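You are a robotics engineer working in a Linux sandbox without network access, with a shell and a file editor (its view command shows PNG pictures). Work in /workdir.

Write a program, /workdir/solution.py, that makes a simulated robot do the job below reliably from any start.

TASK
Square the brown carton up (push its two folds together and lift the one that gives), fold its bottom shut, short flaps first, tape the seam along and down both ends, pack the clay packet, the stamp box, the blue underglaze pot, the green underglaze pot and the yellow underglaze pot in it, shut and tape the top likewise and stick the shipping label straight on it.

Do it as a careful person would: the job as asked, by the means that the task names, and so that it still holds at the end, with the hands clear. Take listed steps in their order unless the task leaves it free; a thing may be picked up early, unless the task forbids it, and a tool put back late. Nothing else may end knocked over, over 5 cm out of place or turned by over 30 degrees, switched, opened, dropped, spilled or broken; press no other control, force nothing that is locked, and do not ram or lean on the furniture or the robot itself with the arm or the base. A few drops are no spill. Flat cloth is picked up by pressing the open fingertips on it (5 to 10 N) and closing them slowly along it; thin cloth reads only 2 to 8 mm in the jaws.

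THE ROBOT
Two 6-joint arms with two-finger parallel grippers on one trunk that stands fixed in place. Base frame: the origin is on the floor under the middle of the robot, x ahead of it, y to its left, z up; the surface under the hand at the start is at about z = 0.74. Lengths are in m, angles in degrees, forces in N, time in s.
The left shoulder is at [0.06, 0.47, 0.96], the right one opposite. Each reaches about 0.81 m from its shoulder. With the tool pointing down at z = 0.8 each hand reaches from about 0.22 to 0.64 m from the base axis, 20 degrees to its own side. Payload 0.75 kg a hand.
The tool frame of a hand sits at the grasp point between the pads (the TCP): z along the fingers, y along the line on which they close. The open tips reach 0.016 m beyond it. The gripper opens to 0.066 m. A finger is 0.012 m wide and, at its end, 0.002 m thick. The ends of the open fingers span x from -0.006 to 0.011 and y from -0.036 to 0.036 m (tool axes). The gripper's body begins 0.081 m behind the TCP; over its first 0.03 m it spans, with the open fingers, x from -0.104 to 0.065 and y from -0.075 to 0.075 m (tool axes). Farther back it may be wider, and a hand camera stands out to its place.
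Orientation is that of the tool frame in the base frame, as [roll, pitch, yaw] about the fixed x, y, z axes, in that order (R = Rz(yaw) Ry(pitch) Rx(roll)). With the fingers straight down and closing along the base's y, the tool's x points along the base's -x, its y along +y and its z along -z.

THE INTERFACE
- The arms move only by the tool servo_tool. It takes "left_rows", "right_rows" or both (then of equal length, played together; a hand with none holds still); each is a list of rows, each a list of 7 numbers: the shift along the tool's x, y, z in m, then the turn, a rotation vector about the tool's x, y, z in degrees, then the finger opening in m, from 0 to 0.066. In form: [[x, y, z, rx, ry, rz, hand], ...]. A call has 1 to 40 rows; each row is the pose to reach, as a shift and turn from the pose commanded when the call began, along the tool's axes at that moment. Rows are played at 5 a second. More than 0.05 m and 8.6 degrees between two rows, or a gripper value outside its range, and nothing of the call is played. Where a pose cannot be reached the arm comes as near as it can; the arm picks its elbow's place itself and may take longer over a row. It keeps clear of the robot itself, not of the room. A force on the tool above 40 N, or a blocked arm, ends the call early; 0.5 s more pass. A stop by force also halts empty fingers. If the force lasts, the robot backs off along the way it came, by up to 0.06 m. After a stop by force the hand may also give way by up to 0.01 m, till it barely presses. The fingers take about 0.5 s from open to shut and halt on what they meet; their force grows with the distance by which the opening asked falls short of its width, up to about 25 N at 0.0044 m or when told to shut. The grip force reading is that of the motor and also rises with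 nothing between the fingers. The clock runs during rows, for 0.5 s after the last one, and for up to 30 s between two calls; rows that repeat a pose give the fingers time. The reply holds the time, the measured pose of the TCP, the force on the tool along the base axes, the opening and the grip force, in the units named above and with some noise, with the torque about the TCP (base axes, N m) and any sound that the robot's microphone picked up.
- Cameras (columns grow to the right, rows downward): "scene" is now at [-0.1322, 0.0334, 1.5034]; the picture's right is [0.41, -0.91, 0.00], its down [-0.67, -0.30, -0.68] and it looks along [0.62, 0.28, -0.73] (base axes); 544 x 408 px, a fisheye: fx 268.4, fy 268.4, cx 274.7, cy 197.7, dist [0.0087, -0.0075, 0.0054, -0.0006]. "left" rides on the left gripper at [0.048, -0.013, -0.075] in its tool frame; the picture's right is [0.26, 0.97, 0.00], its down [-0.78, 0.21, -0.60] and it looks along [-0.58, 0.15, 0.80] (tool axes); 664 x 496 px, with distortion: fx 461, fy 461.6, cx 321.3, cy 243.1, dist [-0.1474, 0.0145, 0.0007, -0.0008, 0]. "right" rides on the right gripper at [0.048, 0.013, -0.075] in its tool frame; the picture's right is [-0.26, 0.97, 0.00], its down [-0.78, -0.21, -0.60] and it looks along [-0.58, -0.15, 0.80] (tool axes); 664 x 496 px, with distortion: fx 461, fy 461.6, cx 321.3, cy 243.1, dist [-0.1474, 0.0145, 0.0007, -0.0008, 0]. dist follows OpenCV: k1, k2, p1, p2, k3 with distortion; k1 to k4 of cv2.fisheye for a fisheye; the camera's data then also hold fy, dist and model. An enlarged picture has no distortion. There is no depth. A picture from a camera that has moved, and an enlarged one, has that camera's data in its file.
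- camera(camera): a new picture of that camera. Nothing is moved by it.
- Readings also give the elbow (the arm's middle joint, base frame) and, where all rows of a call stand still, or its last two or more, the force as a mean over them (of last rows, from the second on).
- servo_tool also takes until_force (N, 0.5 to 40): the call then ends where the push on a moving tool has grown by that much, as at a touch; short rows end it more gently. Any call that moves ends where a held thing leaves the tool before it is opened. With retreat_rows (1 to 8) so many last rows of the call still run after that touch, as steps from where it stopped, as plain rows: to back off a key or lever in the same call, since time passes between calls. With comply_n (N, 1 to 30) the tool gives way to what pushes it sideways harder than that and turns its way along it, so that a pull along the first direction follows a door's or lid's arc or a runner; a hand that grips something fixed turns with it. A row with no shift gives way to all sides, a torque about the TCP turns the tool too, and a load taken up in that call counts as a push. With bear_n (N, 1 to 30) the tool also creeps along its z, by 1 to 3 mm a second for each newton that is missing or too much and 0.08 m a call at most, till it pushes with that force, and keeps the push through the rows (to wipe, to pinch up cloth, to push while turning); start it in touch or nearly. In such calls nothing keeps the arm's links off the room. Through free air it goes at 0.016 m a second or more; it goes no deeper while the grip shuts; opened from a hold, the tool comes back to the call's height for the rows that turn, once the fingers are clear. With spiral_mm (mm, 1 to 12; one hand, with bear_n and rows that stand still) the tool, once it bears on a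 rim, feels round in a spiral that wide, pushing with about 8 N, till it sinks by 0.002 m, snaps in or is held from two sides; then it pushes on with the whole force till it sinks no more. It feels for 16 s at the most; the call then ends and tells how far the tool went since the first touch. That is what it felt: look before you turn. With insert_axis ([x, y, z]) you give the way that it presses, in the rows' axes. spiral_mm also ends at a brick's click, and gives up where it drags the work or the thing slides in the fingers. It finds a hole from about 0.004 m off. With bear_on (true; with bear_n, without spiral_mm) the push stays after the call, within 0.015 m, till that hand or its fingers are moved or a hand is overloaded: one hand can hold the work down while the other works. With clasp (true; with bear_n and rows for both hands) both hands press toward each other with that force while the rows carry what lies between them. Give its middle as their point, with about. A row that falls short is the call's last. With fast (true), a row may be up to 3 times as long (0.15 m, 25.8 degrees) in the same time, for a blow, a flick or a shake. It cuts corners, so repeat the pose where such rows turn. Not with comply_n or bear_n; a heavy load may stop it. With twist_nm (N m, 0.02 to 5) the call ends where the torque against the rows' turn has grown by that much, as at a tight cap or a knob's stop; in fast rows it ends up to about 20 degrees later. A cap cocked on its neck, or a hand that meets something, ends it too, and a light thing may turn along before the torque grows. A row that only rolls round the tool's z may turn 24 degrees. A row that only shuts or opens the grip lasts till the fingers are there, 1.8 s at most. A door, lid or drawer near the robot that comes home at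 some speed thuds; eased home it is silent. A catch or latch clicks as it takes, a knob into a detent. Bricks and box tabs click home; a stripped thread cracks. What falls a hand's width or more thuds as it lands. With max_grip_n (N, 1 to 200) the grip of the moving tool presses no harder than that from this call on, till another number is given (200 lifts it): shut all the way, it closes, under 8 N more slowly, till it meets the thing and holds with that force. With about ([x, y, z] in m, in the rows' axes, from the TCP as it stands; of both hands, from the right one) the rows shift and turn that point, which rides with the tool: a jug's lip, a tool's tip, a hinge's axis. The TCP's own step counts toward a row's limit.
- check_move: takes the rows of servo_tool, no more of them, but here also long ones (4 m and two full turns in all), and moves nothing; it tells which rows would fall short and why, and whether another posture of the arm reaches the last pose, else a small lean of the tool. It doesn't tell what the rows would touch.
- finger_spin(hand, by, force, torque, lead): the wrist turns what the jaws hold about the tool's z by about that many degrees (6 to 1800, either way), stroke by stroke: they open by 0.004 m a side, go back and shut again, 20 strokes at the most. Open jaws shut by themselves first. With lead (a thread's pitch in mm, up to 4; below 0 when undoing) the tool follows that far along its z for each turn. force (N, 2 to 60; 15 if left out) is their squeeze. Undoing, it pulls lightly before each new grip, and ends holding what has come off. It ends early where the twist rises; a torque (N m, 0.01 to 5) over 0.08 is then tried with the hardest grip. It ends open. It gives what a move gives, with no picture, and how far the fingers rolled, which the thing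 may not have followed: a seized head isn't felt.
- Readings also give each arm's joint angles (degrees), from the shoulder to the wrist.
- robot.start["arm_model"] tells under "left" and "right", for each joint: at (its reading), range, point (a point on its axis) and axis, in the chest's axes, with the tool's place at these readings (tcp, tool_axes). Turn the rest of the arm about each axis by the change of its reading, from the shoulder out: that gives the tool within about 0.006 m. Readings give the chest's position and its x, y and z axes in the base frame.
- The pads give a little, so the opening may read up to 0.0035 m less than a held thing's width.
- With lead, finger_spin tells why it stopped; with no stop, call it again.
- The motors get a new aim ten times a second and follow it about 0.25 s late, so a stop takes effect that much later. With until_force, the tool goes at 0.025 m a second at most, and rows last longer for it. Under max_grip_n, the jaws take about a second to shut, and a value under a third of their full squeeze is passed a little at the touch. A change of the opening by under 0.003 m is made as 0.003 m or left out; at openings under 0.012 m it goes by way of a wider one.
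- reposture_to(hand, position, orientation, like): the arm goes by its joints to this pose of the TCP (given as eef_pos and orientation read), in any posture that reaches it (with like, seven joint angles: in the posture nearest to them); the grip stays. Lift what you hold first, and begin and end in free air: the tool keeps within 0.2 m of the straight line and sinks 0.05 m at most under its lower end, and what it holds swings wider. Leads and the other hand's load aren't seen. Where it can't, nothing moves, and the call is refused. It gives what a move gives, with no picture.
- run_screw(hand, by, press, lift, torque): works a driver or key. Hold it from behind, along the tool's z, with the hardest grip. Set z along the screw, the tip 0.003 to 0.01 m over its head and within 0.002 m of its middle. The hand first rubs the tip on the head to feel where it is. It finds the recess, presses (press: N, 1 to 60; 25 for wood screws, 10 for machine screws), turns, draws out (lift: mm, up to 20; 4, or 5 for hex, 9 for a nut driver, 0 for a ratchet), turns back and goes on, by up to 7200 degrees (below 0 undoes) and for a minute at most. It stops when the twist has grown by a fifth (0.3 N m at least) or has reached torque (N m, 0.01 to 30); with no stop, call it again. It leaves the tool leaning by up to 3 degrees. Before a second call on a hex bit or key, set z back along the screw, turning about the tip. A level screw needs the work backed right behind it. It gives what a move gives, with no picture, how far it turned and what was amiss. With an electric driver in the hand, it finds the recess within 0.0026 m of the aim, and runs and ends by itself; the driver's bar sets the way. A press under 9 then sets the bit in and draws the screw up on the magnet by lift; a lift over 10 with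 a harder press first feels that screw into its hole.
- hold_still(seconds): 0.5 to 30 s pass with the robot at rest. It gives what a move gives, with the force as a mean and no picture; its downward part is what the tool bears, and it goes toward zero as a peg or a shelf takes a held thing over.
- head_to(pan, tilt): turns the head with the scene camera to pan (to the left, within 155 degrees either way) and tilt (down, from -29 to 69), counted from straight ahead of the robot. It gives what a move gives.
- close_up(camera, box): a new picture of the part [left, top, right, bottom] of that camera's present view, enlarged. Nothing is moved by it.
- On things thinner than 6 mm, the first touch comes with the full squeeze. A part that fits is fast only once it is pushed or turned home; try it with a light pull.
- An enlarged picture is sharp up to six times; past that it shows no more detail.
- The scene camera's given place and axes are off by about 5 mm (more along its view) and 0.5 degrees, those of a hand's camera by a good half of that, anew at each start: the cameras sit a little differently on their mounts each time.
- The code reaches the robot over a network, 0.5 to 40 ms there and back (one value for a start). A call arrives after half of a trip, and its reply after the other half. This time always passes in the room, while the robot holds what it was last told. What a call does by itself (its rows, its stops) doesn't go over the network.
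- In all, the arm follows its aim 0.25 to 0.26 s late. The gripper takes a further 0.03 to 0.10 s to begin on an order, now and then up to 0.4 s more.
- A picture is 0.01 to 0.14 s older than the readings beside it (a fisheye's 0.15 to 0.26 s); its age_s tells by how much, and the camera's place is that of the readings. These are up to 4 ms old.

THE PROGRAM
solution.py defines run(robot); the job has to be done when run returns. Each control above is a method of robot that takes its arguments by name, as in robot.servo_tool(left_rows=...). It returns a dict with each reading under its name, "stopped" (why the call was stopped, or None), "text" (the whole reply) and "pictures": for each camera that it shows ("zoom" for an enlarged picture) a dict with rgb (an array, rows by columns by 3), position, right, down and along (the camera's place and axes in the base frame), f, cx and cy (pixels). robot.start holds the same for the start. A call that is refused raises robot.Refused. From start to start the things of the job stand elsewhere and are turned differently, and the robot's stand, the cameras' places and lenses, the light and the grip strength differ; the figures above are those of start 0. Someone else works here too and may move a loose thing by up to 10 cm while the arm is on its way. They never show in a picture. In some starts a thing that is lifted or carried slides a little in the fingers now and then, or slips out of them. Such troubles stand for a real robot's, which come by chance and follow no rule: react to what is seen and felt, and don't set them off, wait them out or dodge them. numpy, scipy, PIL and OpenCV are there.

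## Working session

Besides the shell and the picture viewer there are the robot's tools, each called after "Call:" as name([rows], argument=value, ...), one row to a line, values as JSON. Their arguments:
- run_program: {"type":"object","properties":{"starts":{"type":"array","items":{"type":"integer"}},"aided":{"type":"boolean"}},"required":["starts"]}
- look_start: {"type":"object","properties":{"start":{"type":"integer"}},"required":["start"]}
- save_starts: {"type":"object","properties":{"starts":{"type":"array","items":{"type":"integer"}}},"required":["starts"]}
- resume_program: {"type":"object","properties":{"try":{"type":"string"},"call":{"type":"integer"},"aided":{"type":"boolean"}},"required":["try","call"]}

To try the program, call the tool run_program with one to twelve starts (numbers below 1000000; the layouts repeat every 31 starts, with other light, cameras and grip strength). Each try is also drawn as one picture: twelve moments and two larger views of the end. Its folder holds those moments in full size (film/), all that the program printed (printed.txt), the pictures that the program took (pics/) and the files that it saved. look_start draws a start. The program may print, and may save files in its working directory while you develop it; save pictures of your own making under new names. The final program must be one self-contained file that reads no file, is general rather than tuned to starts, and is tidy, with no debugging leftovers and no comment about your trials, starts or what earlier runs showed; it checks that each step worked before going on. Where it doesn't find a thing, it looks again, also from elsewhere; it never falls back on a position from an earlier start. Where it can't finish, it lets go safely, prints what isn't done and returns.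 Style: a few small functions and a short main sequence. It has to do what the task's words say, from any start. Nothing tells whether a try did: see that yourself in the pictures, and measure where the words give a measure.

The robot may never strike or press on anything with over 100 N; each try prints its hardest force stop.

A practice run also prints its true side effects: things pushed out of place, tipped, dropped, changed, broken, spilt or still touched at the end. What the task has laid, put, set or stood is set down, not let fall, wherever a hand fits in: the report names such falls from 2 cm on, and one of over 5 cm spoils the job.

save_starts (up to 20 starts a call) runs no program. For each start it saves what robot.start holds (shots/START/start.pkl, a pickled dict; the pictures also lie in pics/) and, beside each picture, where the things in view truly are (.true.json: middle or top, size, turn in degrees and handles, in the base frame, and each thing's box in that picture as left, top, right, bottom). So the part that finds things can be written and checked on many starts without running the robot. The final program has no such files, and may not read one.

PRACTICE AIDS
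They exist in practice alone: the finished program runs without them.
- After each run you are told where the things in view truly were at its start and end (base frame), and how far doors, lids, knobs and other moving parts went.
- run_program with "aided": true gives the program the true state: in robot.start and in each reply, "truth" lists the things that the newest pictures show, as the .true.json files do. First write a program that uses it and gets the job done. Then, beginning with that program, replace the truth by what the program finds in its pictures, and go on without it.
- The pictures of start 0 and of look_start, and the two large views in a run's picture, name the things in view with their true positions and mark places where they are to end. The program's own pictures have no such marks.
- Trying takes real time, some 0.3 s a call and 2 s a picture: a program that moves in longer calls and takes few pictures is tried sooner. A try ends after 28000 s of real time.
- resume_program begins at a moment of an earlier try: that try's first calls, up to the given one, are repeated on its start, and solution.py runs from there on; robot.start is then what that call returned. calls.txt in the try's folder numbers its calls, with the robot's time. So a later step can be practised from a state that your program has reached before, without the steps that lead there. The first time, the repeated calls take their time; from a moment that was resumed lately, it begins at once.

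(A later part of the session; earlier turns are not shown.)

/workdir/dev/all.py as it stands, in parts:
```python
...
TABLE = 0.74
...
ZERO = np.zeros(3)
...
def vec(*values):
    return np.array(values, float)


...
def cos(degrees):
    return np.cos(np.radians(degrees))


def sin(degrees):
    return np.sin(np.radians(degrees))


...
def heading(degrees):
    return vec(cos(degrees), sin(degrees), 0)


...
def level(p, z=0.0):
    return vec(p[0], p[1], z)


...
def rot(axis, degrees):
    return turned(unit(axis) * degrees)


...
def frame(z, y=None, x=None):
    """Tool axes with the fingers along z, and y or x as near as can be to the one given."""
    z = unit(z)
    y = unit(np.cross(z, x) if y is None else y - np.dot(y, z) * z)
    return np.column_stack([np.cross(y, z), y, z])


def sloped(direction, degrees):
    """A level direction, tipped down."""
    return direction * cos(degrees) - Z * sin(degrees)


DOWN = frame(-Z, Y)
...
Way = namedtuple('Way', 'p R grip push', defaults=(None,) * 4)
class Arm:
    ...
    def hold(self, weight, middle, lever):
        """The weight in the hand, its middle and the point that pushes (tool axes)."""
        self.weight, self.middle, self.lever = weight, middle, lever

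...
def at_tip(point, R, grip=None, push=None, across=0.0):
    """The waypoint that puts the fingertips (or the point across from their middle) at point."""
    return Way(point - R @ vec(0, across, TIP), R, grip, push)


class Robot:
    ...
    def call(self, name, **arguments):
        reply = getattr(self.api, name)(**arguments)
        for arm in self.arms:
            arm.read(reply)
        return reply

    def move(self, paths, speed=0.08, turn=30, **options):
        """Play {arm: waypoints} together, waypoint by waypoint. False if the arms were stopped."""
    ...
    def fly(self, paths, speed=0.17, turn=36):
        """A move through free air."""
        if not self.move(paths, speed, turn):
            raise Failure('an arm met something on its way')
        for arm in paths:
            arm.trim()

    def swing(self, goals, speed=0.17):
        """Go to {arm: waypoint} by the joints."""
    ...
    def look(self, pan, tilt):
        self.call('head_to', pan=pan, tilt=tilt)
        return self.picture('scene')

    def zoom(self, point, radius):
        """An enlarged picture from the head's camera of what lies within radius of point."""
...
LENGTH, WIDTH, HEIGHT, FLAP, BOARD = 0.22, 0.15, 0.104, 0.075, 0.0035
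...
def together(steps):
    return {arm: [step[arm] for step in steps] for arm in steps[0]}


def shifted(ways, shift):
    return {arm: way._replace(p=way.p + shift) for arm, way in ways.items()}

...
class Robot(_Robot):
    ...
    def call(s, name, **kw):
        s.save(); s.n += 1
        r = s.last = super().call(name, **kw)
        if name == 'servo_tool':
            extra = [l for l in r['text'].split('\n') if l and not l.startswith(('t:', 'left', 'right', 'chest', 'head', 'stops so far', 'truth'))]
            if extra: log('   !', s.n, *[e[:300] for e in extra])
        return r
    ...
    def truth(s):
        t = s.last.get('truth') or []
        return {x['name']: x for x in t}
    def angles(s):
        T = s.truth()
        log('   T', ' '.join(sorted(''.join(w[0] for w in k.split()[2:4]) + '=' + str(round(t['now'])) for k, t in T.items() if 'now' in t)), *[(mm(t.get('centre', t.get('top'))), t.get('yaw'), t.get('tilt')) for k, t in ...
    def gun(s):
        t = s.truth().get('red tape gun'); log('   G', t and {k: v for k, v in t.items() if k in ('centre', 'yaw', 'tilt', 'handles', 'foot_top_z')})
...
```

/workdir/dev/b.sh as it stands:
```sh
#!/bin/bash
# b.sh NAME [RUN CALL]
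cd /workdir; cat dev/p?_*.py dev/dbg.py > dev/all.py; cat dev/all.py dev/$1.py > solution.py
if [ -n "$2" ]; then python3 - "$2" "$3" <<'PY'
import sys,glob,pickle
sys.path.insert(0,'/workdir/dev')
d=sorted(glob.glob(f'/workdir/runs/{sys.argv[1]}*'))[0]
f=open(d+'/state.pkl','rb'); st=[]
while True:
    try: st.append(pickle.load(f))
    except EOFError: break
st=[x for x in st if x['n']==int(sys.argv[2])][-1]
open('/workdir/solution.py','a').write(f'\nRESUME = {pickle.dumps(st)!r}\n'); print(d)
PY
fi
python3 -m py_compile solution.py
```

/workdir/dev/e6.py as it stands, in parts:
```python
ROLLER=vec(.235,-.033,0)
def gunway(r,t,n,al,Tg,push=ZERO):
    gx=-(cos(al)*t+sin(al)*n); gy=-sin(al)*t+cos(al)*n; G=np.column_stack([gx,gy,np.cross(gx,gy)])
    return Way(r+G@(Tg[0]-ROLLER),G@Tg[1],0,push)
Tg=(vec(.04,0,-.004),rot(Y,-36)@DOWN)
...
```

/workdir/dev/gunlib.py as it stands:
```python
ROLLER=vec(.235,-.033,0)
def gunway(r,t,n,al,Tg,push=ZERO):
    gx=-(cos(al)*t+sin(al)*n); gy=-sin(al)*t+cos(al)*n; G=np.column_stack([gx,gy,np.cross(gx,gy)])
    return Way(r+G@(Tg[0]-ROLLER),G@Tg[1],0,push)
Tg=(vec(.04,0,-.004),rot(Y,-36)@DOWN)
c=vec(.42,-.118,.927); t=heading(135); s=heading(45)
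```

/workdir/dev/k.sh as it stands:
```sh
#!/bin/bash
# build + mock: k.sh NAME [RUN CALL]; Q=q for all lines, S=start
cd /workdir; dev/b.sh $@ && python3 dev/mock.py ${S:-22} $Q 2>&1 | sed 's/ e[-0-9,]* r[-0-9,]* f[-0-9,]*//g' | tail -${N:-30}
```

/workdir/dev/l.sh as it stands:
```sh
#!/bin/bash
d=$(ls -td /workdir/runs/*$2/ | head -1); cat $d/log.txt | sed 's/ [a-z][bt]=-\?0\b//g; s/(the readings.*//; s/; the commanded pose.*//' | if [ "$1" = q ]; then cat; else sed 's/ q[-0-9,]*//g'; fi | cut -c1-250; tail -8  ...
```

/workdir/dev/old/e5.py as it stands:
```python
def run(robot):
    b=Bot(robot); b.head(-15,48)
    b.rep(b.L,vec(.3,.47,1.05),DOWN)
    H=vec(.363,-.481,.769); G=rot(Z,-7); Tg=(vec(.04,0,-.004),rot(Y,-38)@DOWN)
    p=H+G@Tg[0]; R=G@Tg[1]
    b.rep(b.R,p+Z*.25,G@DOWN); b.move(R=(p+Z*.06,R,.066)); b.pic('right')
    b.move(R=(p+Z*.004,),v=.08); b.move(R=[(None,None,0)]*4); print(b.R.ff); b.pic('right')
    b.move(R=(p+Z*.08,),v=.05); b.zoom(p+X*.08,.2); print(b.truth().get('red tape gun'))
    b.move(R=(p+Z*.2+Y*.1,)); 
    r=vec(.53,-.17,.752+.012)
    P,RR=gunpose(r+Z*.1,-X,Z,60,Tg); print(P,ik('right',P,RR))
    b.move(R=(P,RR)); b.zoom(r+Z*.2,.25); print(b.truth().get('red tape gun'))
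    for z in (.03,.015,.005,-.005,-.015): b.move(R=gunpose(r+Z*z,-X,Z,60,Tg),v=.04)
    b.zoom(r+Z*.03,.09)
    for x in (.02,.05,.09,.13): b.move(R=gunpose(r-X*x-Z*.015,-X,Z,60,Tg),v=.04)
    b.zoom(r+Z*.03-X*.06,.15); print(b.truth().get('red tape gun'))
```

View /workdir/tmp/m.png

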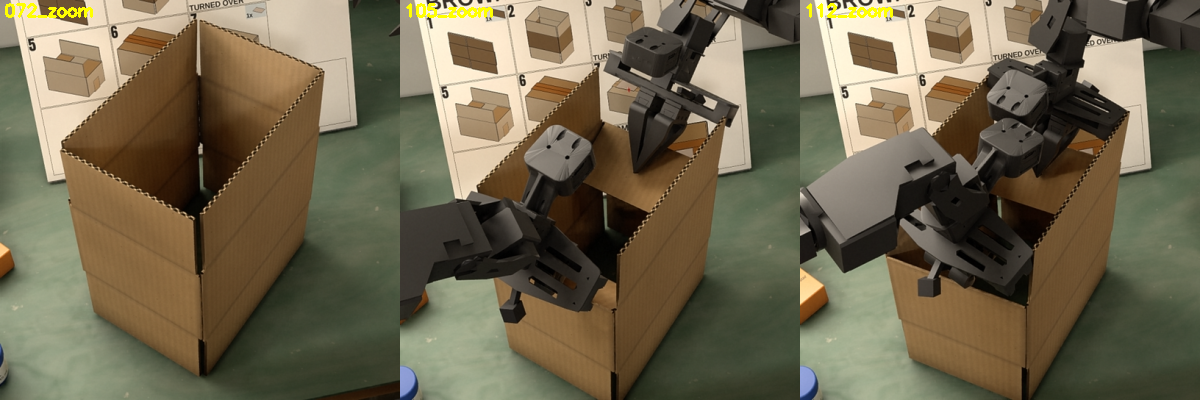

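```bash
cd /workdir
sed -i 's/^c=vec.*/c=vec(.414,-.1185,.927); t=heading(137); s=heading(47)/' dev/gunlib.py
cat dev/gunlib.py > dev/e5.py; cat >> dev/e5.py <<'EOF'
def main(b):
    L,R=b.arms; b.look(-12,48)
    def flap(H,d,a,r,Rt,F=0,off=0):
        n=Z*sin(a)-d*cos(a); return at_tip(H+(Z*cos(a)+d*sin(a))*r+n*(.0035+.006+off),Rt,0,-n*F)
    b.fly({a:Way(level(a.goal.p,1.04)) for a in b.arms})
    RL,RR=frame(sloped(heading(-75),52),x=-X),frame(sloped(s,50),x=-Z)
    S=lambda a,r,F=0,off=0:{L:flap(c+s*.073+t*.03,-s,a,r,RL,F,off),R:flap(c-s*.073-t*.0,s,a,r,RR,F,off)}
    b.fly(together([shifted(S(0,.06,0,.03),Z*.06),S(0,.06,0,.025)]))
    b.move(together([S(a,r,F) for a,r,F in((0,.06,0),(25,.058,1),(50,.055,2))]),.05); b.angles()
    b.move(together([S(a,r,F) for a,r,F in((75,.052,3),(90,.05,7),(95,.05,9))]),.05); b.call('hold_still',seconds=8); b.angles(); b.zoom(c,.22)
    b.move(together([S(a,.05) for a in(80,60,45)]),.05); b.fly(shifted(S(45,.05,0,.02),Z*.06)); b.angles()
    H=vec(.363,-.481,.769); G=rot(Z,-7); p=H+G@vec(.04,0,-.004); R0=G@DOWN
    RL=frame(sloped(-t,55),x=-Z)
    b.swing({R:Way(p+Z*.2,R0,.05)}); b.zoom(c,.2); b.angles()
    b.fly({L:at_tip(c+t*.075+Z*.07,RL,.05)}); b.move({L:at_tip(c+t*.075+Z*.008,RL,.05,-Z*9)},.04); b.angles(); b.zoom(c,.2)
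    b.fly({R:Way(p+Z*.04)}); b.fly({R:Way(p)},.06); b.move({R:[Way(grip=0)]*4})
    R.hold(4.5,Tg[1].T@(vec(.11,.01,0)-Tg[0]),Tg[1].T@(ROLLER-Tg[0]))
    b.move({R:Way(p+Z*.2)},.06)
    g=lambda r,al,F=ZERO:gunway(r,t,Z,al,Tg,F)
    b.fly({R:[Way(p+Z*.28),g(c-t*.17+Z*.0,95)]}); b.zoom(c-t*.12+Z*.08,.25); b.gun(); b.angles()
EOF
dev/k.sh e5 029 89
```

```text
/workdir/runs/029_start22
```

Call:
resume_program(try="runs/029_start22", call=89, aided=true)

```text
start 22: the program ran to its end; ended at 267 s after 21 calls; force stops 0; side effects: carton left bottom is still touched; tape gun is still touched; carton back bottom is still touched; picture: runs/030_start22/film.png
truly, at the start (base frame, m): brown carton middle [0.429, -0.042, 0.742], turned -90.0 degrees; clay packet middle [0.393, 0.279, 0.759], turned 7.0 degrees; brown carton inside top [0.38, -0.042, 0.818], turned -90.0 degrees; stamp box middle [0.492, 0.137, 0.756], turned -51.0 degrees; blue underglaze pot middle [0.34, 0.128, 0.763], turned -78.0 degrees; green underglaze pot middle [0.501, 0.263, 0.763], turned 10.0 degrees; yellow underglaze pot middle [0.318, 0.215, 0.763], turned 116.0 degrees; shipping label middle [0.613, 0.182, 0.815], turned -79.0 degrees; brown carton left bottom flap middle [0.339, -0.007, 0.748], turned to 0.0 degrees (shut 90.0, open 0.0); brown carton front bottom flap middle [0.335, -0.042, 0.742], turned to 0.0 degrees (shut 90.0, open 0.0); label feeder middle [0.639, 0.186, 0.777], turned -79.0 degrees; brown carton left wall middle [0.429, -0.007, 0.748], turned to 2.0 degrees (shut 90.0, open 0.0); brown carton back bottom flap middle [0.335, -0.192, 0.751], turned to 0.0 degrees (shut 90.0, open 0.0); brown carton left top flap middle [0.519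, -0.007, 0.748], turned to 0.0 degrees (shut 90.0, open 0.0); brown carton back wall middle [0.429, -0.192, 0.751], turned to 178.0 degrees (shut 90.0, open 0.0); middle mould piece middle [0.5, 0.579, 0.779], turned -85.0 degrees
truly, at the end (base frame, m): brown carton middle [0.344, -0.227, 0.878], turned -28.0 degrees; clay packet middle [0.393, 0.279, 0.759], turned 7.0 degrees; brown carton inside top [0.377, -0.158, 0.927], turned -28.0 degrees; stamp box middle [0.492, 0.137, 0.756], turned -51.0 degrees; blue underglaze pot middle [0.34, 0.128, 0.763], turned -78.0 degrees; green underglaze pot middle [0.501, 0.263, 0.763], turned 10.0 degrees; yellow underglaze pot middle [0.318, 0.215, 0.763], turned 116.0 degrees; shipping label middle [0.613, 0.182, 0.815], turned -79.0 degrees; brown carton left bottom flap middle [0.313, -0.125, 0.911], turned to 111.2 degrees (shut 90.0, open 0.0); brown carton back bottom flap middle [0.416, -0.093, 0.971], turned to 2.4 degrees (shut 90.0, open 0.0); red tape gun middle [0.606, -0.248, 1.059], turned 61.0 degrees; brown carton left wall middle [0.284, -0.108, 0.871], turned to 87.4 degrees (shut 90.0, open 0.0); brown carton back wall middle [0.422, -0.095, 0.877], turned to 92.6 degrees (shut 90.0, open 0.0); brown carton front bottom flap middle [0.353, -0.199, 0.958], turned to 49.2 degrees (shut 90.0, open 0.0); brown carton right bottom flap middle [0.446, -0.193, 0.935], turned to 87.2 degrees (shut 90.0, open 0.0); brown carton left top flap middle [0.289, -0.111, 0.781], turned to 0.1 degrees (shut 90.0, open 0.0)
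truly, parts that move: brown carton left bottom flap turns from 90 (shut) to 0 (open) degrees: 0 at the start, 0 to 152.4 on the way, 111.2 at the end; brown carton front bottom flap turns from 90 (shut) to 0 (open) degrees: 0 at the start, -2.3 to 86.5 on the way, 49.2 at the end; brown carton left wall turns from 90 (shut) to 0 (open) degrees: 2 at the start, 2 to 93.6 on the way, 87.4 at the end; brown carton back bottom flap turns from 90 (shut) to 0 (open) degrees: 0 at the start, -1.1 to 13.8 on the way, 2.4 at the end; brown carton left top flap turns from 90 (shut) to 0 (open) degrees: 0 at the start, 0 to 0.1 on the way, 0.1 at the end; brown carton back wall turns from 90 (shut) to 0 (open) degrees: 178 at the start, 86.4 to 178 on the way, 92.6 at the end; brown carton right bottom flap turns from 90 (shut) to 0 (open) degrees: -0 at the start, -0 to 140.6 on the way, 87.2 at the end; brown carton right wall turns from 90 (shut) to 0 (open) degrees: 88.2 at the start, 86.8 to 93.6 on the way, 87.4 at the end
```

```bash
cd /workdir; dev/l.sh | head -48; python3 dev/m.py - 4 350 zoom
```

```text
92 L p363,-63,1032 e0,-1,-8 r1,0,0 f-1,1,-2 w0 | R p477,-174,1037 e1,0,-3 r0,0,0 f-5,-2,-2 w0 |
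93 L p462,-10,1002 e0,0,2 r-1,0,0 f5,-5,1 w0 | R p332,-206,1003 e-2,-1,3 r0,0,0 f0,1,2 w0 |
94 L p449,-36,986 e35,25,4 r1,-1,4 f3,11,6 w0 | R p380,-155,982 e-2,-2,0 r0,0,0 f-10,-10,6 w0 |
   T bb=14 bt=1 bw=91 fb=36 lb=89 lw=88 rb=83 rw=88 ('373,-180,871', -37.0, 90) ('419,-119,921', -37.0, None)
95 L p408,-64,923 e3,8,-22 r2,1,0 f1,0,3 w0 | R p387,-145,931 e-5,-3,-14 r-2,1,0 f0,0,5 w0 |
   T bb=3 bt=-2 bw=93 fb=86 lb=90 lw=87 rb=89 rw=87 ('351,-229,871', -28.0, 90)
98 L p420,-57,974 e0,-1,-7 r1,0,0 f0,-1,-3 w0 | R p377,-158,981 e0,1,0 r0,0,0 f3,4,-1 w0 |
99 L p430,-46,1054 e1,0,-2 r0,0,0 f-6,7,-2 w0 | R p366,-168,1055 e-1,1,-1 r0,0,0 f1,1,-3 w0 |
   T bb=2 bt=-1 bw=93 fb=49 ft=2 lb=90 lw=87 rb=89 rw=87 ('350,-231,871', -28.0, 90)
100 R p404,-484,964 e1,2,-1 r1,0,0 f-4,1,0 w50 |
   T bb=2 bw=93 fb=49 lb=90 lw=87 rb=89 rw=87 ('350,-231,871', -28.0, 90) ('386,-163,921', -28.0, None)
102 L p351,-62,1007 e-1,-1,-3 r0,0,0 f3,-9,1 w50 |
103 L p349,-59,937 e-3,2,-11 r1,1,0 f1,0,3 w50 |
   T bb=2 bt=-1 bw=93 fb=49 lb=108 lw=87 rb=87 ('345,-229,876', -28.0, 90) ('380,-160,925', -28.0, None)
105 R p403,-487,805 e1,-1,0 r0,0,-1 f0,1,1 w50 |
106 R p403,-486,765 e0,0,0 r0,0,0 f0,0,2 w50 |
107 R p403,-486,765 e0,0,0 r0,0,0 f0,-1,4 w22 |
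108 R p402,-485,964 e-1,1,-1 r0,0,0 f0,1,-7 w22 |
109 R p574,-259,1114 e-4,6,-4 r0,0,1 f-5,-1,-6 w22 |
   G {'centre': [0.606, -0.248, 1.059], 'yaw': 61.0, 'tilt': 109, 'foot_top_z': [0.9, 1.218], 'handles': [[0.578, -0.265, 1.148]]}
   T bb=2 bw=93 fb=49 lb=111 lw=87 rb=87 ('344,-227,878', -28.0, 90) ('377,-158,927', -28.0, None)
/workdir/runs/030_start22 4
```

View /workdir/tmp/m.png

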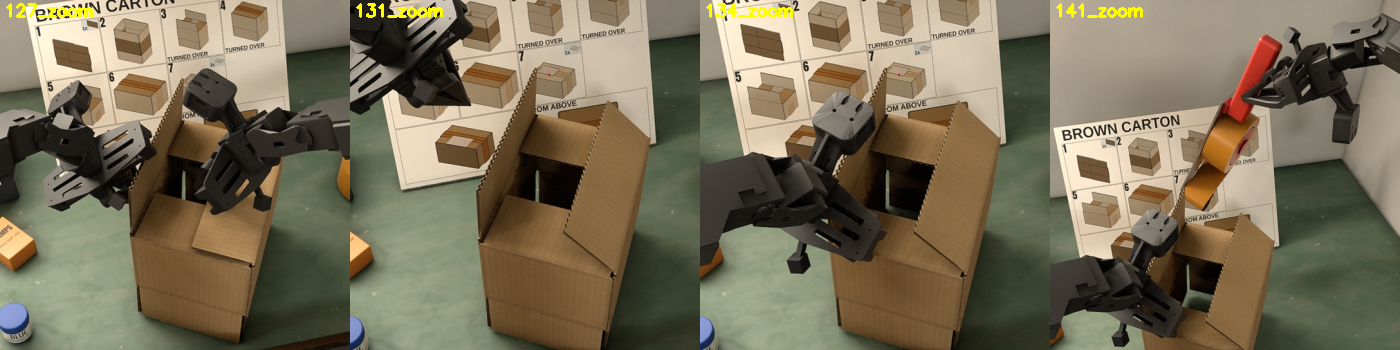

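```bash
cd /workdir
sed -i 's/^c=vec.*/c=vec(.42,-.118,.927); t=heading(135); s=heading(45)/' dev/gunlib.py
cat dev/gunlib.py > dev/e6.py; cat >> dev/e6.py <<'EOF'
def main(b):
    L,R=b.arms; b.look(-12,48)
    def S(inward,up,e,Fin=0,Fdown=0,turn=0):
        return {a:at_tip(c-Z*.004+t*a.sign*(.107-inward)+Z*up,frame(sloped(rot(Z,-turn*(a is R))@t*-a.sign,e),x=Z),0,-t*a.sign*Fin-Z*Fdown) for a in b.arms}
    b.swing(shifted(S(-.03,.06,50,turn=27),Z*.03)); b.fly(S(-.025,.06,50,turn=27))
    b.move(together([S(-.008,.06,50,1,0,27),S(.02,.058,50,2,1,15),S(.04,.04,52,2,2),S(.046,.012,55,1,3),S(.04,-.012,62,0,3),S(.034,-.019,70,-1,2)]),.05); b.angles()
    b.move(S(.014,-.019,80,-7,2),.03); b.angles(); b.call('hold_still',seconds=8); b.angles(); b.zoom(c,.22)
    b.move(together([S(.034,-.019,72),S(.04,.02,65),S(.03,.11,55,turn=20)]),.06); b.angles()
    def flap(H,d,a,r,Rt,F=0,off=0):
        n=Z*sin(a)-d*cos(a); return at_tip(H+(Z*cos(a)+d*sin(a))*r+n*(.0035+.006+off),Rt,0,-n*F)
    RL,RR=frame(sloped(heading(-75),52),x=-X),frame(sloped(s,50),x=-Z)
    S=lambda a,r,F=0,off=0:{L:flap(c+s*.073+t*.02,-s,a,r,RL,F,off),R:flap(c-s*.073+t*.0,s,a,r,RR,F,off)}
    b.swing(shifted(S(0,.06,0,.03),Z*.06)); b.fly(S(0,.06,0,.025)); b.zoom(c,.22)
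    b.move(together([S(a,r,F) for a,r,F in((0,.06,0),(25,.058,2),(50,.055,3))]),.05); b.angles()
    b.move(together([S(a,r,F) for a,r,F in((75,.052,4),(90,.05,7),(95,.05,9))]),.05); b.call('hold_still',seconds=8); b.angles(); b.zoom(c,.22)
    b.move(together([S(a,.05) for a in(80,60,45)]),.05); b.fly(shifted(S(45,.05,0,.02),Z*.06)); b.angles()
EOF
dev/k.sh e6 026 55
```

```text
/workdir/runs/026_start22
```

Call:
resume_program(try="runs/026_start22", call=55, aided=true)

```text
start 22: the program ran to its end; ended at 142 s after 18 calls; force stops 0; side effects: none; picture: runs/031_start22/film.png
truly, at the start (base frame, m): brown carton middle [0.429, -0.042, 0.742], turned -90.0 degrees; clay packet middle [0.393, 0.279, 0.759], turned 7.0 degrees; brown carton inside top [0.38, -0.042, 0.818], turned -90.0 degrees; stamp box middle [0.492, 0.137, 0.756], turned -51.0 degrees; blue underglaze pot middle [0.34, 0.128, 0.763], turned -78.0 degrees; green underglaze pot middle [0.501, 0.263, 0.763], turned 10.0 degrees; yellow underglaze pot middle [0.318, 0.215, 0.763], turned 116.0 degrees; shipping label middle [0.613, 0.182, 0.815], turned -79.0 degrees; brown carton left bottom flap middle [0.339, -0.007, 0.748], turned to 0.0 degrees (shut 90.0, open 0.0); brown carton front bottom flap middle [0.335, -0.042, 0.742], turned to 0.0 degrees (shut 90.0, open 0.0); label feeder middle [0.639, 0.186, 0.777], turned -79.0 degrees; brown carton left wall middle [0.429, -0.007, 0.748], turned to 2.0 degrees (shut 90.0, open 0.0); brown carton back bottom flap middle [0.335, -0.192, 0.751], turned to 0.0 degrees (shut 90.0, open 0.0); brown carton left top flap middle [0.519, -0.007, 0.748], turned to 0.0 degrees (shut 90.0, open 0.0); brown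 carton back wall middle [0.429, -0.192, 0.751], turned to 178.0 degrees (shut 90.0, open 0.0); middle mould piece middle [0.5, 0.579, 0.779], turned -85.0 degrees
truly, at the end (base frame, m): brown carton middle [0.416, -0.117, 0.871], turned -47.0 degrees; clay packet middle [0.393, 0.279, 0.759], turned 7.0 degrees; brown carton inside top [0.472, -0.065, 0.921], turned -47.0 degrees; stamp box middle [0.492, 0.137, 0.756], turned -51.0 degrees; blue underglaze pot middle [0.34, 0.128, 0.763], turned -78.0 degrees; green underglaze pot middle [0.501, 0.263, 0.763], turned 10.0 degrees; yellow underglaze pot middle [0.318, 0.215, 0.763], turned 116.0 degrees; shipping label middle [0.613, 0.182, 0.815], turned -79.0 degrees; brown carton front bottom flap middle [0.416, -0.117, 0.965], turned to 1.0 degrees (shut 90.0, open 0.0); brown carton left bottom flap middle [0.421, -0.01, 0.937], turned to 68.1 degrees (shut 90.0, open 0.0); brown carton back bottom flap middle [0.529, -0.015, 0.965], turned to 2.2 degrees (shut 90.0, open 0.0); brown carton right bottom flap middle [0.526, -0.123, 0.942], turned to 61.3 degrees (shut 90.0, open 0.0); brown carton left wall middle [0.397, 0.017, 0.871], turned to 89.4 degrees (shut 90.0, open 0.0); brown carton back wall middle [0.53, -0.014, 0.871], turned to 90.6 degrees (shut 90.0, open 0.0); brown carton right wall middle [0.548, -0.148, 0.871], turned to 89.4 degrees (shut 90.0, open 0.0); brown carton front top flap middle [0.416, -0.117, 0.778], turned to 0.4 degrees (shut 90.0, open 0.0)
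truly, parts that move: brown carton left bottom flap turns from 90 (shut) to 0 (open) degrees: 0 at the start, 0 to 115.3 on the way, 68.1 at the end; brown carton front bottom flap turns from 90 (shut) to 0 (open) degrees: 0 at the start, 0 to 5 on the way, 1 at the end; brown carton left wall turns from 90 (shut) to 0 (open) degrees: 2 at the start, 2 to 90.3 on the way, 89.4 at the end; brown carton back bottom flap turns from 90 (shut) to 0 (open) degrees: 0 at the start, 0 to 6.4 on the way, 2.2 at the end; brown carton left top flap turns from 90 (shut) to 0 (open) degrees: 0 at the start, 0 to 0.1 on the way, 0.1 at the end; brown carton back wall turns from 90 (shut) to 0 (open) degrees: 178 at the start, 89.7 to 178 on the way, 90.6 at the end; brown carton right bottom flap turns from 90 (shut) to 0 (open) degrees: -0 at the start, -0 to 104.5 on the way, 61.3 at the end; brown carton right wall turns from 90 (shut) to 0 (open) degrees: 88.2 at the start, 87.4 to 90.3 on the way, 89.4 at the end
```

```bash
cd /workdir; dev/l.sh | head -48; python3 dev/m.py - 3 400 73-200 zoom
```

```text
58 L p317,-6,1018 e1,8,-8 r1,0,0 f-2,5,-1 w0 | R p520,-224,1026 e0,1,1 r0,0,0 f-5,-1,0 w0 |
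59 L p322,-15,996 e3,2,1 r0,0,1 f0,0,2 w0 | R p517,-222,993 e0,-1,-2 r0,0,0 f7,2,1 w0 |
60 L p356,-72,934 e-9,-10,15 r-1,-1,-2 f-6,11,12 w0 | R p478,-174,933 e2,0,14 r1,0,0 f4,0,13 w0 |
   T bb=2 bw=93 lb=99 lw=87 rb=95 rw=87 ('364,-178,871', -42.0, 90) ('416,-121,921', -42.0, None)
61 L p347,-61,932 e-5,-10,13 r-2,-1,-1 f2,-2,8 w0 | R p488,-181,931 e0,5,12 r1,0,-1 f0,9,10 w0 |
   T bb=2 bw=92 fb=1 lb=115 lw=88 rb=104 rw=88 ('365,-177,871', -42.0, 90) ('417,-120,921', -42.0, None)
   T bb=2 bw=92 fb=1 lb=115 lw=88 rb=104 rw=88 ('365,-177,871', -42.0, 90) ('417,-120,921', -42.0, None)
64 L p357,-60,1039 e-2,-3,-7 r1,0,0 f5,-9,2 w0 | R p478,-180,1046 e0,1,0 r0,0,0 f5,2,1 w0 |
   T bb=2 bw=92 fb=1 lb=68 lw=88 rb=62 rw=88 ('365,-178,871', -42.0, 90) ('417,-121,921', -42.0, None)
65 L p482,-17,1056 e-1,-2,-4 r0,1,0 f-5,4,-1 w0 | R p331,-205,1062 e-2,0,2 r0,0,0 f3,3,2 w0 |
66 L p479,-19,993 e0,0,-7 r0,1,0 f8,-8,1 w0 | R p337,-201,1000 e0,1,0 r0,0,0 f1,1,1 w0 |
68 L p489,-25,995 e59,43,13 r0,-2,6 f13,12,12 w0 | R p377,-162,964 e-10,-10,-18 r-2,3,0 f-17,-18,2 w0 |
   T bb=6 bw=90 fb=5 ft=-2 lb=68 lw=90 rb=62 rw=90 ('402,-170,871', -41.0, 90) ('453,-113,921', -41.0, None)
   ! 69 stopped in row 3 (left hand): the arm was blocked (hand on something outside)
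69 L p495,-21,992 e0,0,0 r0,0,0 f-2,4,-2 w0 | R p379,-160,953 e0,0,0 r0,0,0 f2,1,-1 w0 |
   T bb=5 bw=90 fb=2 lb=68 lw=90 rb=62 rw=90 ('406,-167,871', -42.0, 90) ('458,-110,921', -42.0, None)
   ! 72 stopped in row 12 (left hand): the arm was blocked (hand on something outside)
72 L p503,-17,992 e0,0,0 r0,0,0 f5,-4,2 w0 | R p387,-156,952 e0,0,0 r0,0,0 f0,0,-1 w0 |
73 L p440,-55,1062 e-5,-2,6 r0,0,0 f-6,9,-4 w0 | R p368,-166,1058 e-3,0,3 r0,0,0 f0,1,-4 w0 |
   T bb=2 bw=91 fb=1 lb=68 lw=89 rb=61 rw=89 ('416,-117,871', -47.0, 90) ('472,-65,921', -47.0, None)
/workdir/runs/031_start22 3
```

View /workdir/tmp/m.png

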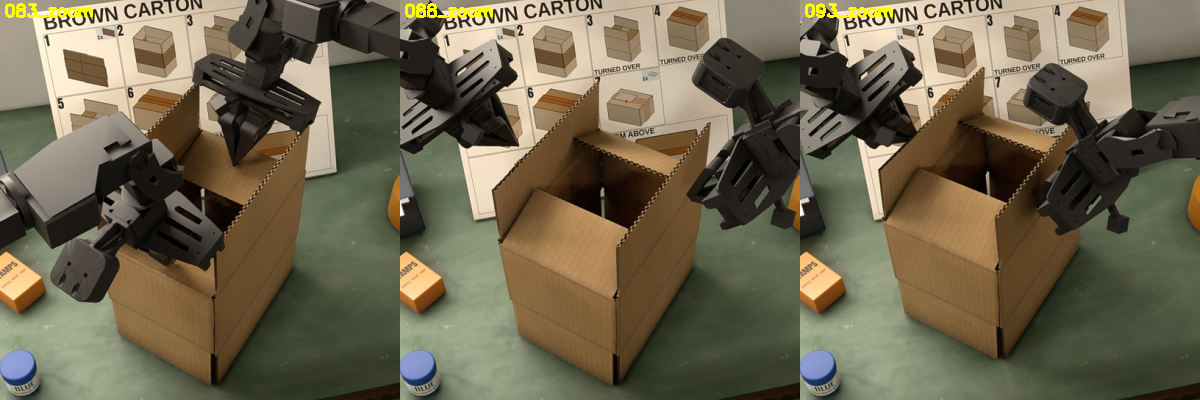

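```bash
cd /workdir
cat > dev/p3_flaps.py <<'EOF'


# ---------------------------------------------------------------- the flaps

# The upright carton: the middle of its upper rim, the way along the seam (toward the robot) and the way to the left.
Box = namedtuple('Box', 'top t s')


def box_at(top, degrees):
    return Box(top, heading(degrees), heading(degrees - 90))


def on_flap(hinge, inward, angle, radius, R, force=0.0, gap=0.0):
    """Shut fingertips on the outer face of a flap that is bent inward by angle; on its inner face with gap < 0."""
    normal = Z * sin(angle) - inward * cos(angle)
    return at_tip(hinge + (Z * cos(angle) + inward * sin(angle)) * radius + normal * gap, R, 0, -normal * force)


def on_long_flaps(bot, box, angle, radius, slope, force, gap):
    return {arm: on_flap(box.top + box.s * arm.sign * (WIDTH - BOARD) / 2, -box.s * arm.sign, angle, radius,
                         frame(sloped(-Y * arm.sign, slope), x=-X), force, gap) for arm in bot.arms}


def on_short_flaps(bot, box, angle, radius, slope, lean, force, gap):
    return {arm: on_flap(box.top - Z * 0.004 + box.t * arm.sign * (LENGTH / 2 - BOARD), -box.t * arm.sign, angle, radius,
                         rot(box.s, -lean * arm.sign) @ frame(sloped(-box.s * arm.sign, slope), x=box.t), force, gap)
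            for arm in bot.arms}


def spread_long_flaps(bot, box):
    """Bend both long flaps outward and hold them till they stay out of the way."""
    inside = on_long_flaps(bot, box, 0, 0.06, 58, 0, -0.024)
    bot.swing(shifted(inside, Z * 0.045))
    bot.fly(inside)
    bot.move(together([on_long_flaps(bot, box, angle, 0.052, slope, -force, -0.004) for angle, slope, force in
                       ((-5, 58, 1), (-30, 60, 2), (-60, 62, 2), (-90, 62, 3), (-115, 60, 3), (-140, 58, 3))]), 0.06)
    bot.call('hold_still', seconds=8)
    bot.angles(); bot.zoom(box.top, .25)
    bot.move(together([on_long_flaps(bot, box, angle, radius, 58, 0, -0.01) for angle, radius in
                       ((-115, 0.052), (-85, 0.052), (-50, 0.06), (-25, 0.11))]))


def fold_short_flaps(bot, box):
    """Fold both short flaps far into the carton and hold them till they spring back no farther than level."""
    outside = on_short_flaps(bot, box, 0, 0.06, 58, 0, 0, 0.032)
    bot.fly(together([shifted(outside, Z * 0.05), outside]))
    bot.move(together([on_short_flaps(bot, box, angle, radius, slope, lean, force, 0.01)
                       for angle, radius, slope, lean, force in
                       ((0, 0.06, 58, 0, 1), (30, 0.058, 60, 5, 2), (60, 0.055, 62, 10, 2), (90, 0.05, 65, 12, 3),
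                        (120, 0.045, 70, 12, 3), (145, 0.04, 72, 12, 3), (165, 0.04, 72, 10, 5))]), 0.06)
    bot.call('hold_still', seconds=8)
    bot.angles(); bot.zoom(box.top, .25)
    bot.move(together([on_short_flaps(bot, box, angle, radius, slope, 10, 0, 0.012) for angle, radius, slope in
                       ((140, 0.04, 72), (105, 0.045, 68), (60, 0.055, 62))]))


def fold_long_flaps(bot, box):
    """Lift the spread long flaps from below and press them shut."""
    beside = on_long_flaps(bot, box, -90, 0.105, 20, 0, 0.02)
    bot.fly(together([on_long_flaps(bot, box, -30, 0.09, 55, 0, 0), on_long_flaps(bot, box, -65, 0.12, 35, 0, 0), beside]))
    bot.move(together([on_long_flaps(bot, box, angle, radius, slope, force, gap) for angle, radius, slope, force, gap in
                       ((-90, 0.06, 20, 0, 0.022), (-65, 0.056, 20, 1, 0.012), (-35, 0.054, 24, 2, 0.008), (0, 0.054, 32, 2, 0.006))]), 0.06)
    bot.angles()
    bot.move(together([on_long_flaps(bot, box, angle, radius, slope, force, gap) for angle, radius, slope, force, gap in
                       ((30, 0.054, 40, 3, 0.006), (60, 0.052, 46, 4, 0.006), (90, 0.048, 50, 8, 0.006))]), 0.06)
    bot.call('hold_still', seconds=8)
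    bot.angles(); bot.zoom(box.top, .25)


def hold_long_flaps(bot, box):
    """The left hand takes both long flaps over, with a fingertip on each."""
    left, right = bot.arms
    R = frame(sloped(heading(-45), 58), x=-Z)
    spot = box.top + box.t * 0.075
    bot.fly({left: [Way(left.goal.p + box.s * 0.03 + Z * 0.07, push=ZERO), at_tip(spot + box.s * 0.02 + Z * 0.075, R, 0.06)]})
    bot.angles()
    bot.move({left: [at_tip(spot + box.s * 0.012 + Z * 0.035, R, 0.06, -Z * 2), at_tip(spot + Z * 0.008, R, 0.05, -Z * 10)]}, 0.05)
    bot.fly({right: Way(right.goal.p - box.s * 0.08 + Z * 0.08, push=ZERO)})
EOF
cat > dev/e7.py <<'EOF'
def main(b):
    L,R=b.arms; b.quiet=True
    b.fly({R:Way(R.goal.p+Z*.05,push=ZERO)}); b.look(-12,48)
    c=vec(.444,-.171,TABLE); f0=-3; f1=70
    def hand(P,az,be,e,grip,r=.05,off=ZERO):
        f=heading(az); H=P-sloped(f,be)*.187+sloped(f,be-90)*.155; z=sloped(f,e)
        return Way(H-z*r+off,frame(z,x=np.cross(f,Z)),grip)
    P0=c+heading(f0)*.131
    w=hand(P0,f0,0,25,.066,.11,-Z*.035)
    b.swing({R:w._replace(p=w.p+Z*.1),L:Way(vec(.3,.4,1.05),DOWN)}); b.fly({R:w,L:Way()}); b.fly({R:hand(P0,f0,0,25,.066,.05,-Z*.018),L:Way()},.06)
    b.move({R:[hand(P0,f0,0,25,.02),hand(P0,f0,0,25,0),Way(),Way()]},.03)
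    end=vec(.42,-.08,TABLE); P1=end-heading(f1)*.079
    b.move({R:[hand(P0,f0,15,32,0),hand((P0+P1)/2,(f0+f1)/2,28,40,0),hand(P1,f1+2,30,42,0),hand(P1,f1,32,42,0)]}); b.angles()
    b.move({R:[hand(P1,f1,be,e,0) for be,e in((45,48),(60,55),(75,62),(90,70))]})
    b.move({R:[Way(grip=.04),Way()]}); b.fly({R:hand(P1,f1,90,70,.04,.14)}); b.fly({R:Way(R.goal.p-Y*.15)}); b.zoom(end+Z*.13,.25); b.angles()
    b.quiet=False
    T=b.truth().get('brown carton inside'); box=box_at(level(T['top'],.927),T['yaw']+180) if T else box_at(level(end,.927),160); b.mem['box']=tuple(box)
    spread_long_flaps(b,box); b.angles(); fold_short_flaps(b,box); b.angles(); fold_long_flaps(b,box); hold_long_flaps(b,box); b.angles(); b.zoom(box.top,.2)
EOF
dev/k.sh e7 021 39
```

```text
/workdir/runs/021_start22
   ! jump 47 right 17 19,-17,133,55,38,-170 16,-15,131,-124,-44,4
```

```bash
cd /workdir; ls; ls dev; wc -l dev/*.py
```

```text
__pycache__
dev
pics
runs
shots
solution.py
start0
tmp
all.py
b.sh
dbg.py
e1.py
e2.py
e3.py
e4.py
e5.py
e6.py
e7.py
gunlib.py
k.sh
l.sh
lib.py
m.py
mock.py
old
p0_base.py
p2_moves.py
p3_flaps.py
  463 dev/all.py
   65 dev/dbg.py
   37 dev/e1.py
   33 dev/e2.py
   22 dev/e3.py
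   15 dev/e4.py
   26 dev/e5.py
   22 dev/e6.py
   18 dev/e7.py
    6 dev/gunlib.py
  174 dev/lib.py
   26 dev/m.py
   31 dev/mock.py
  297 dev/p0_base.py
   23 dev/p2_moves.py
   78 dev/p3_flaps.py
 1336 total
```

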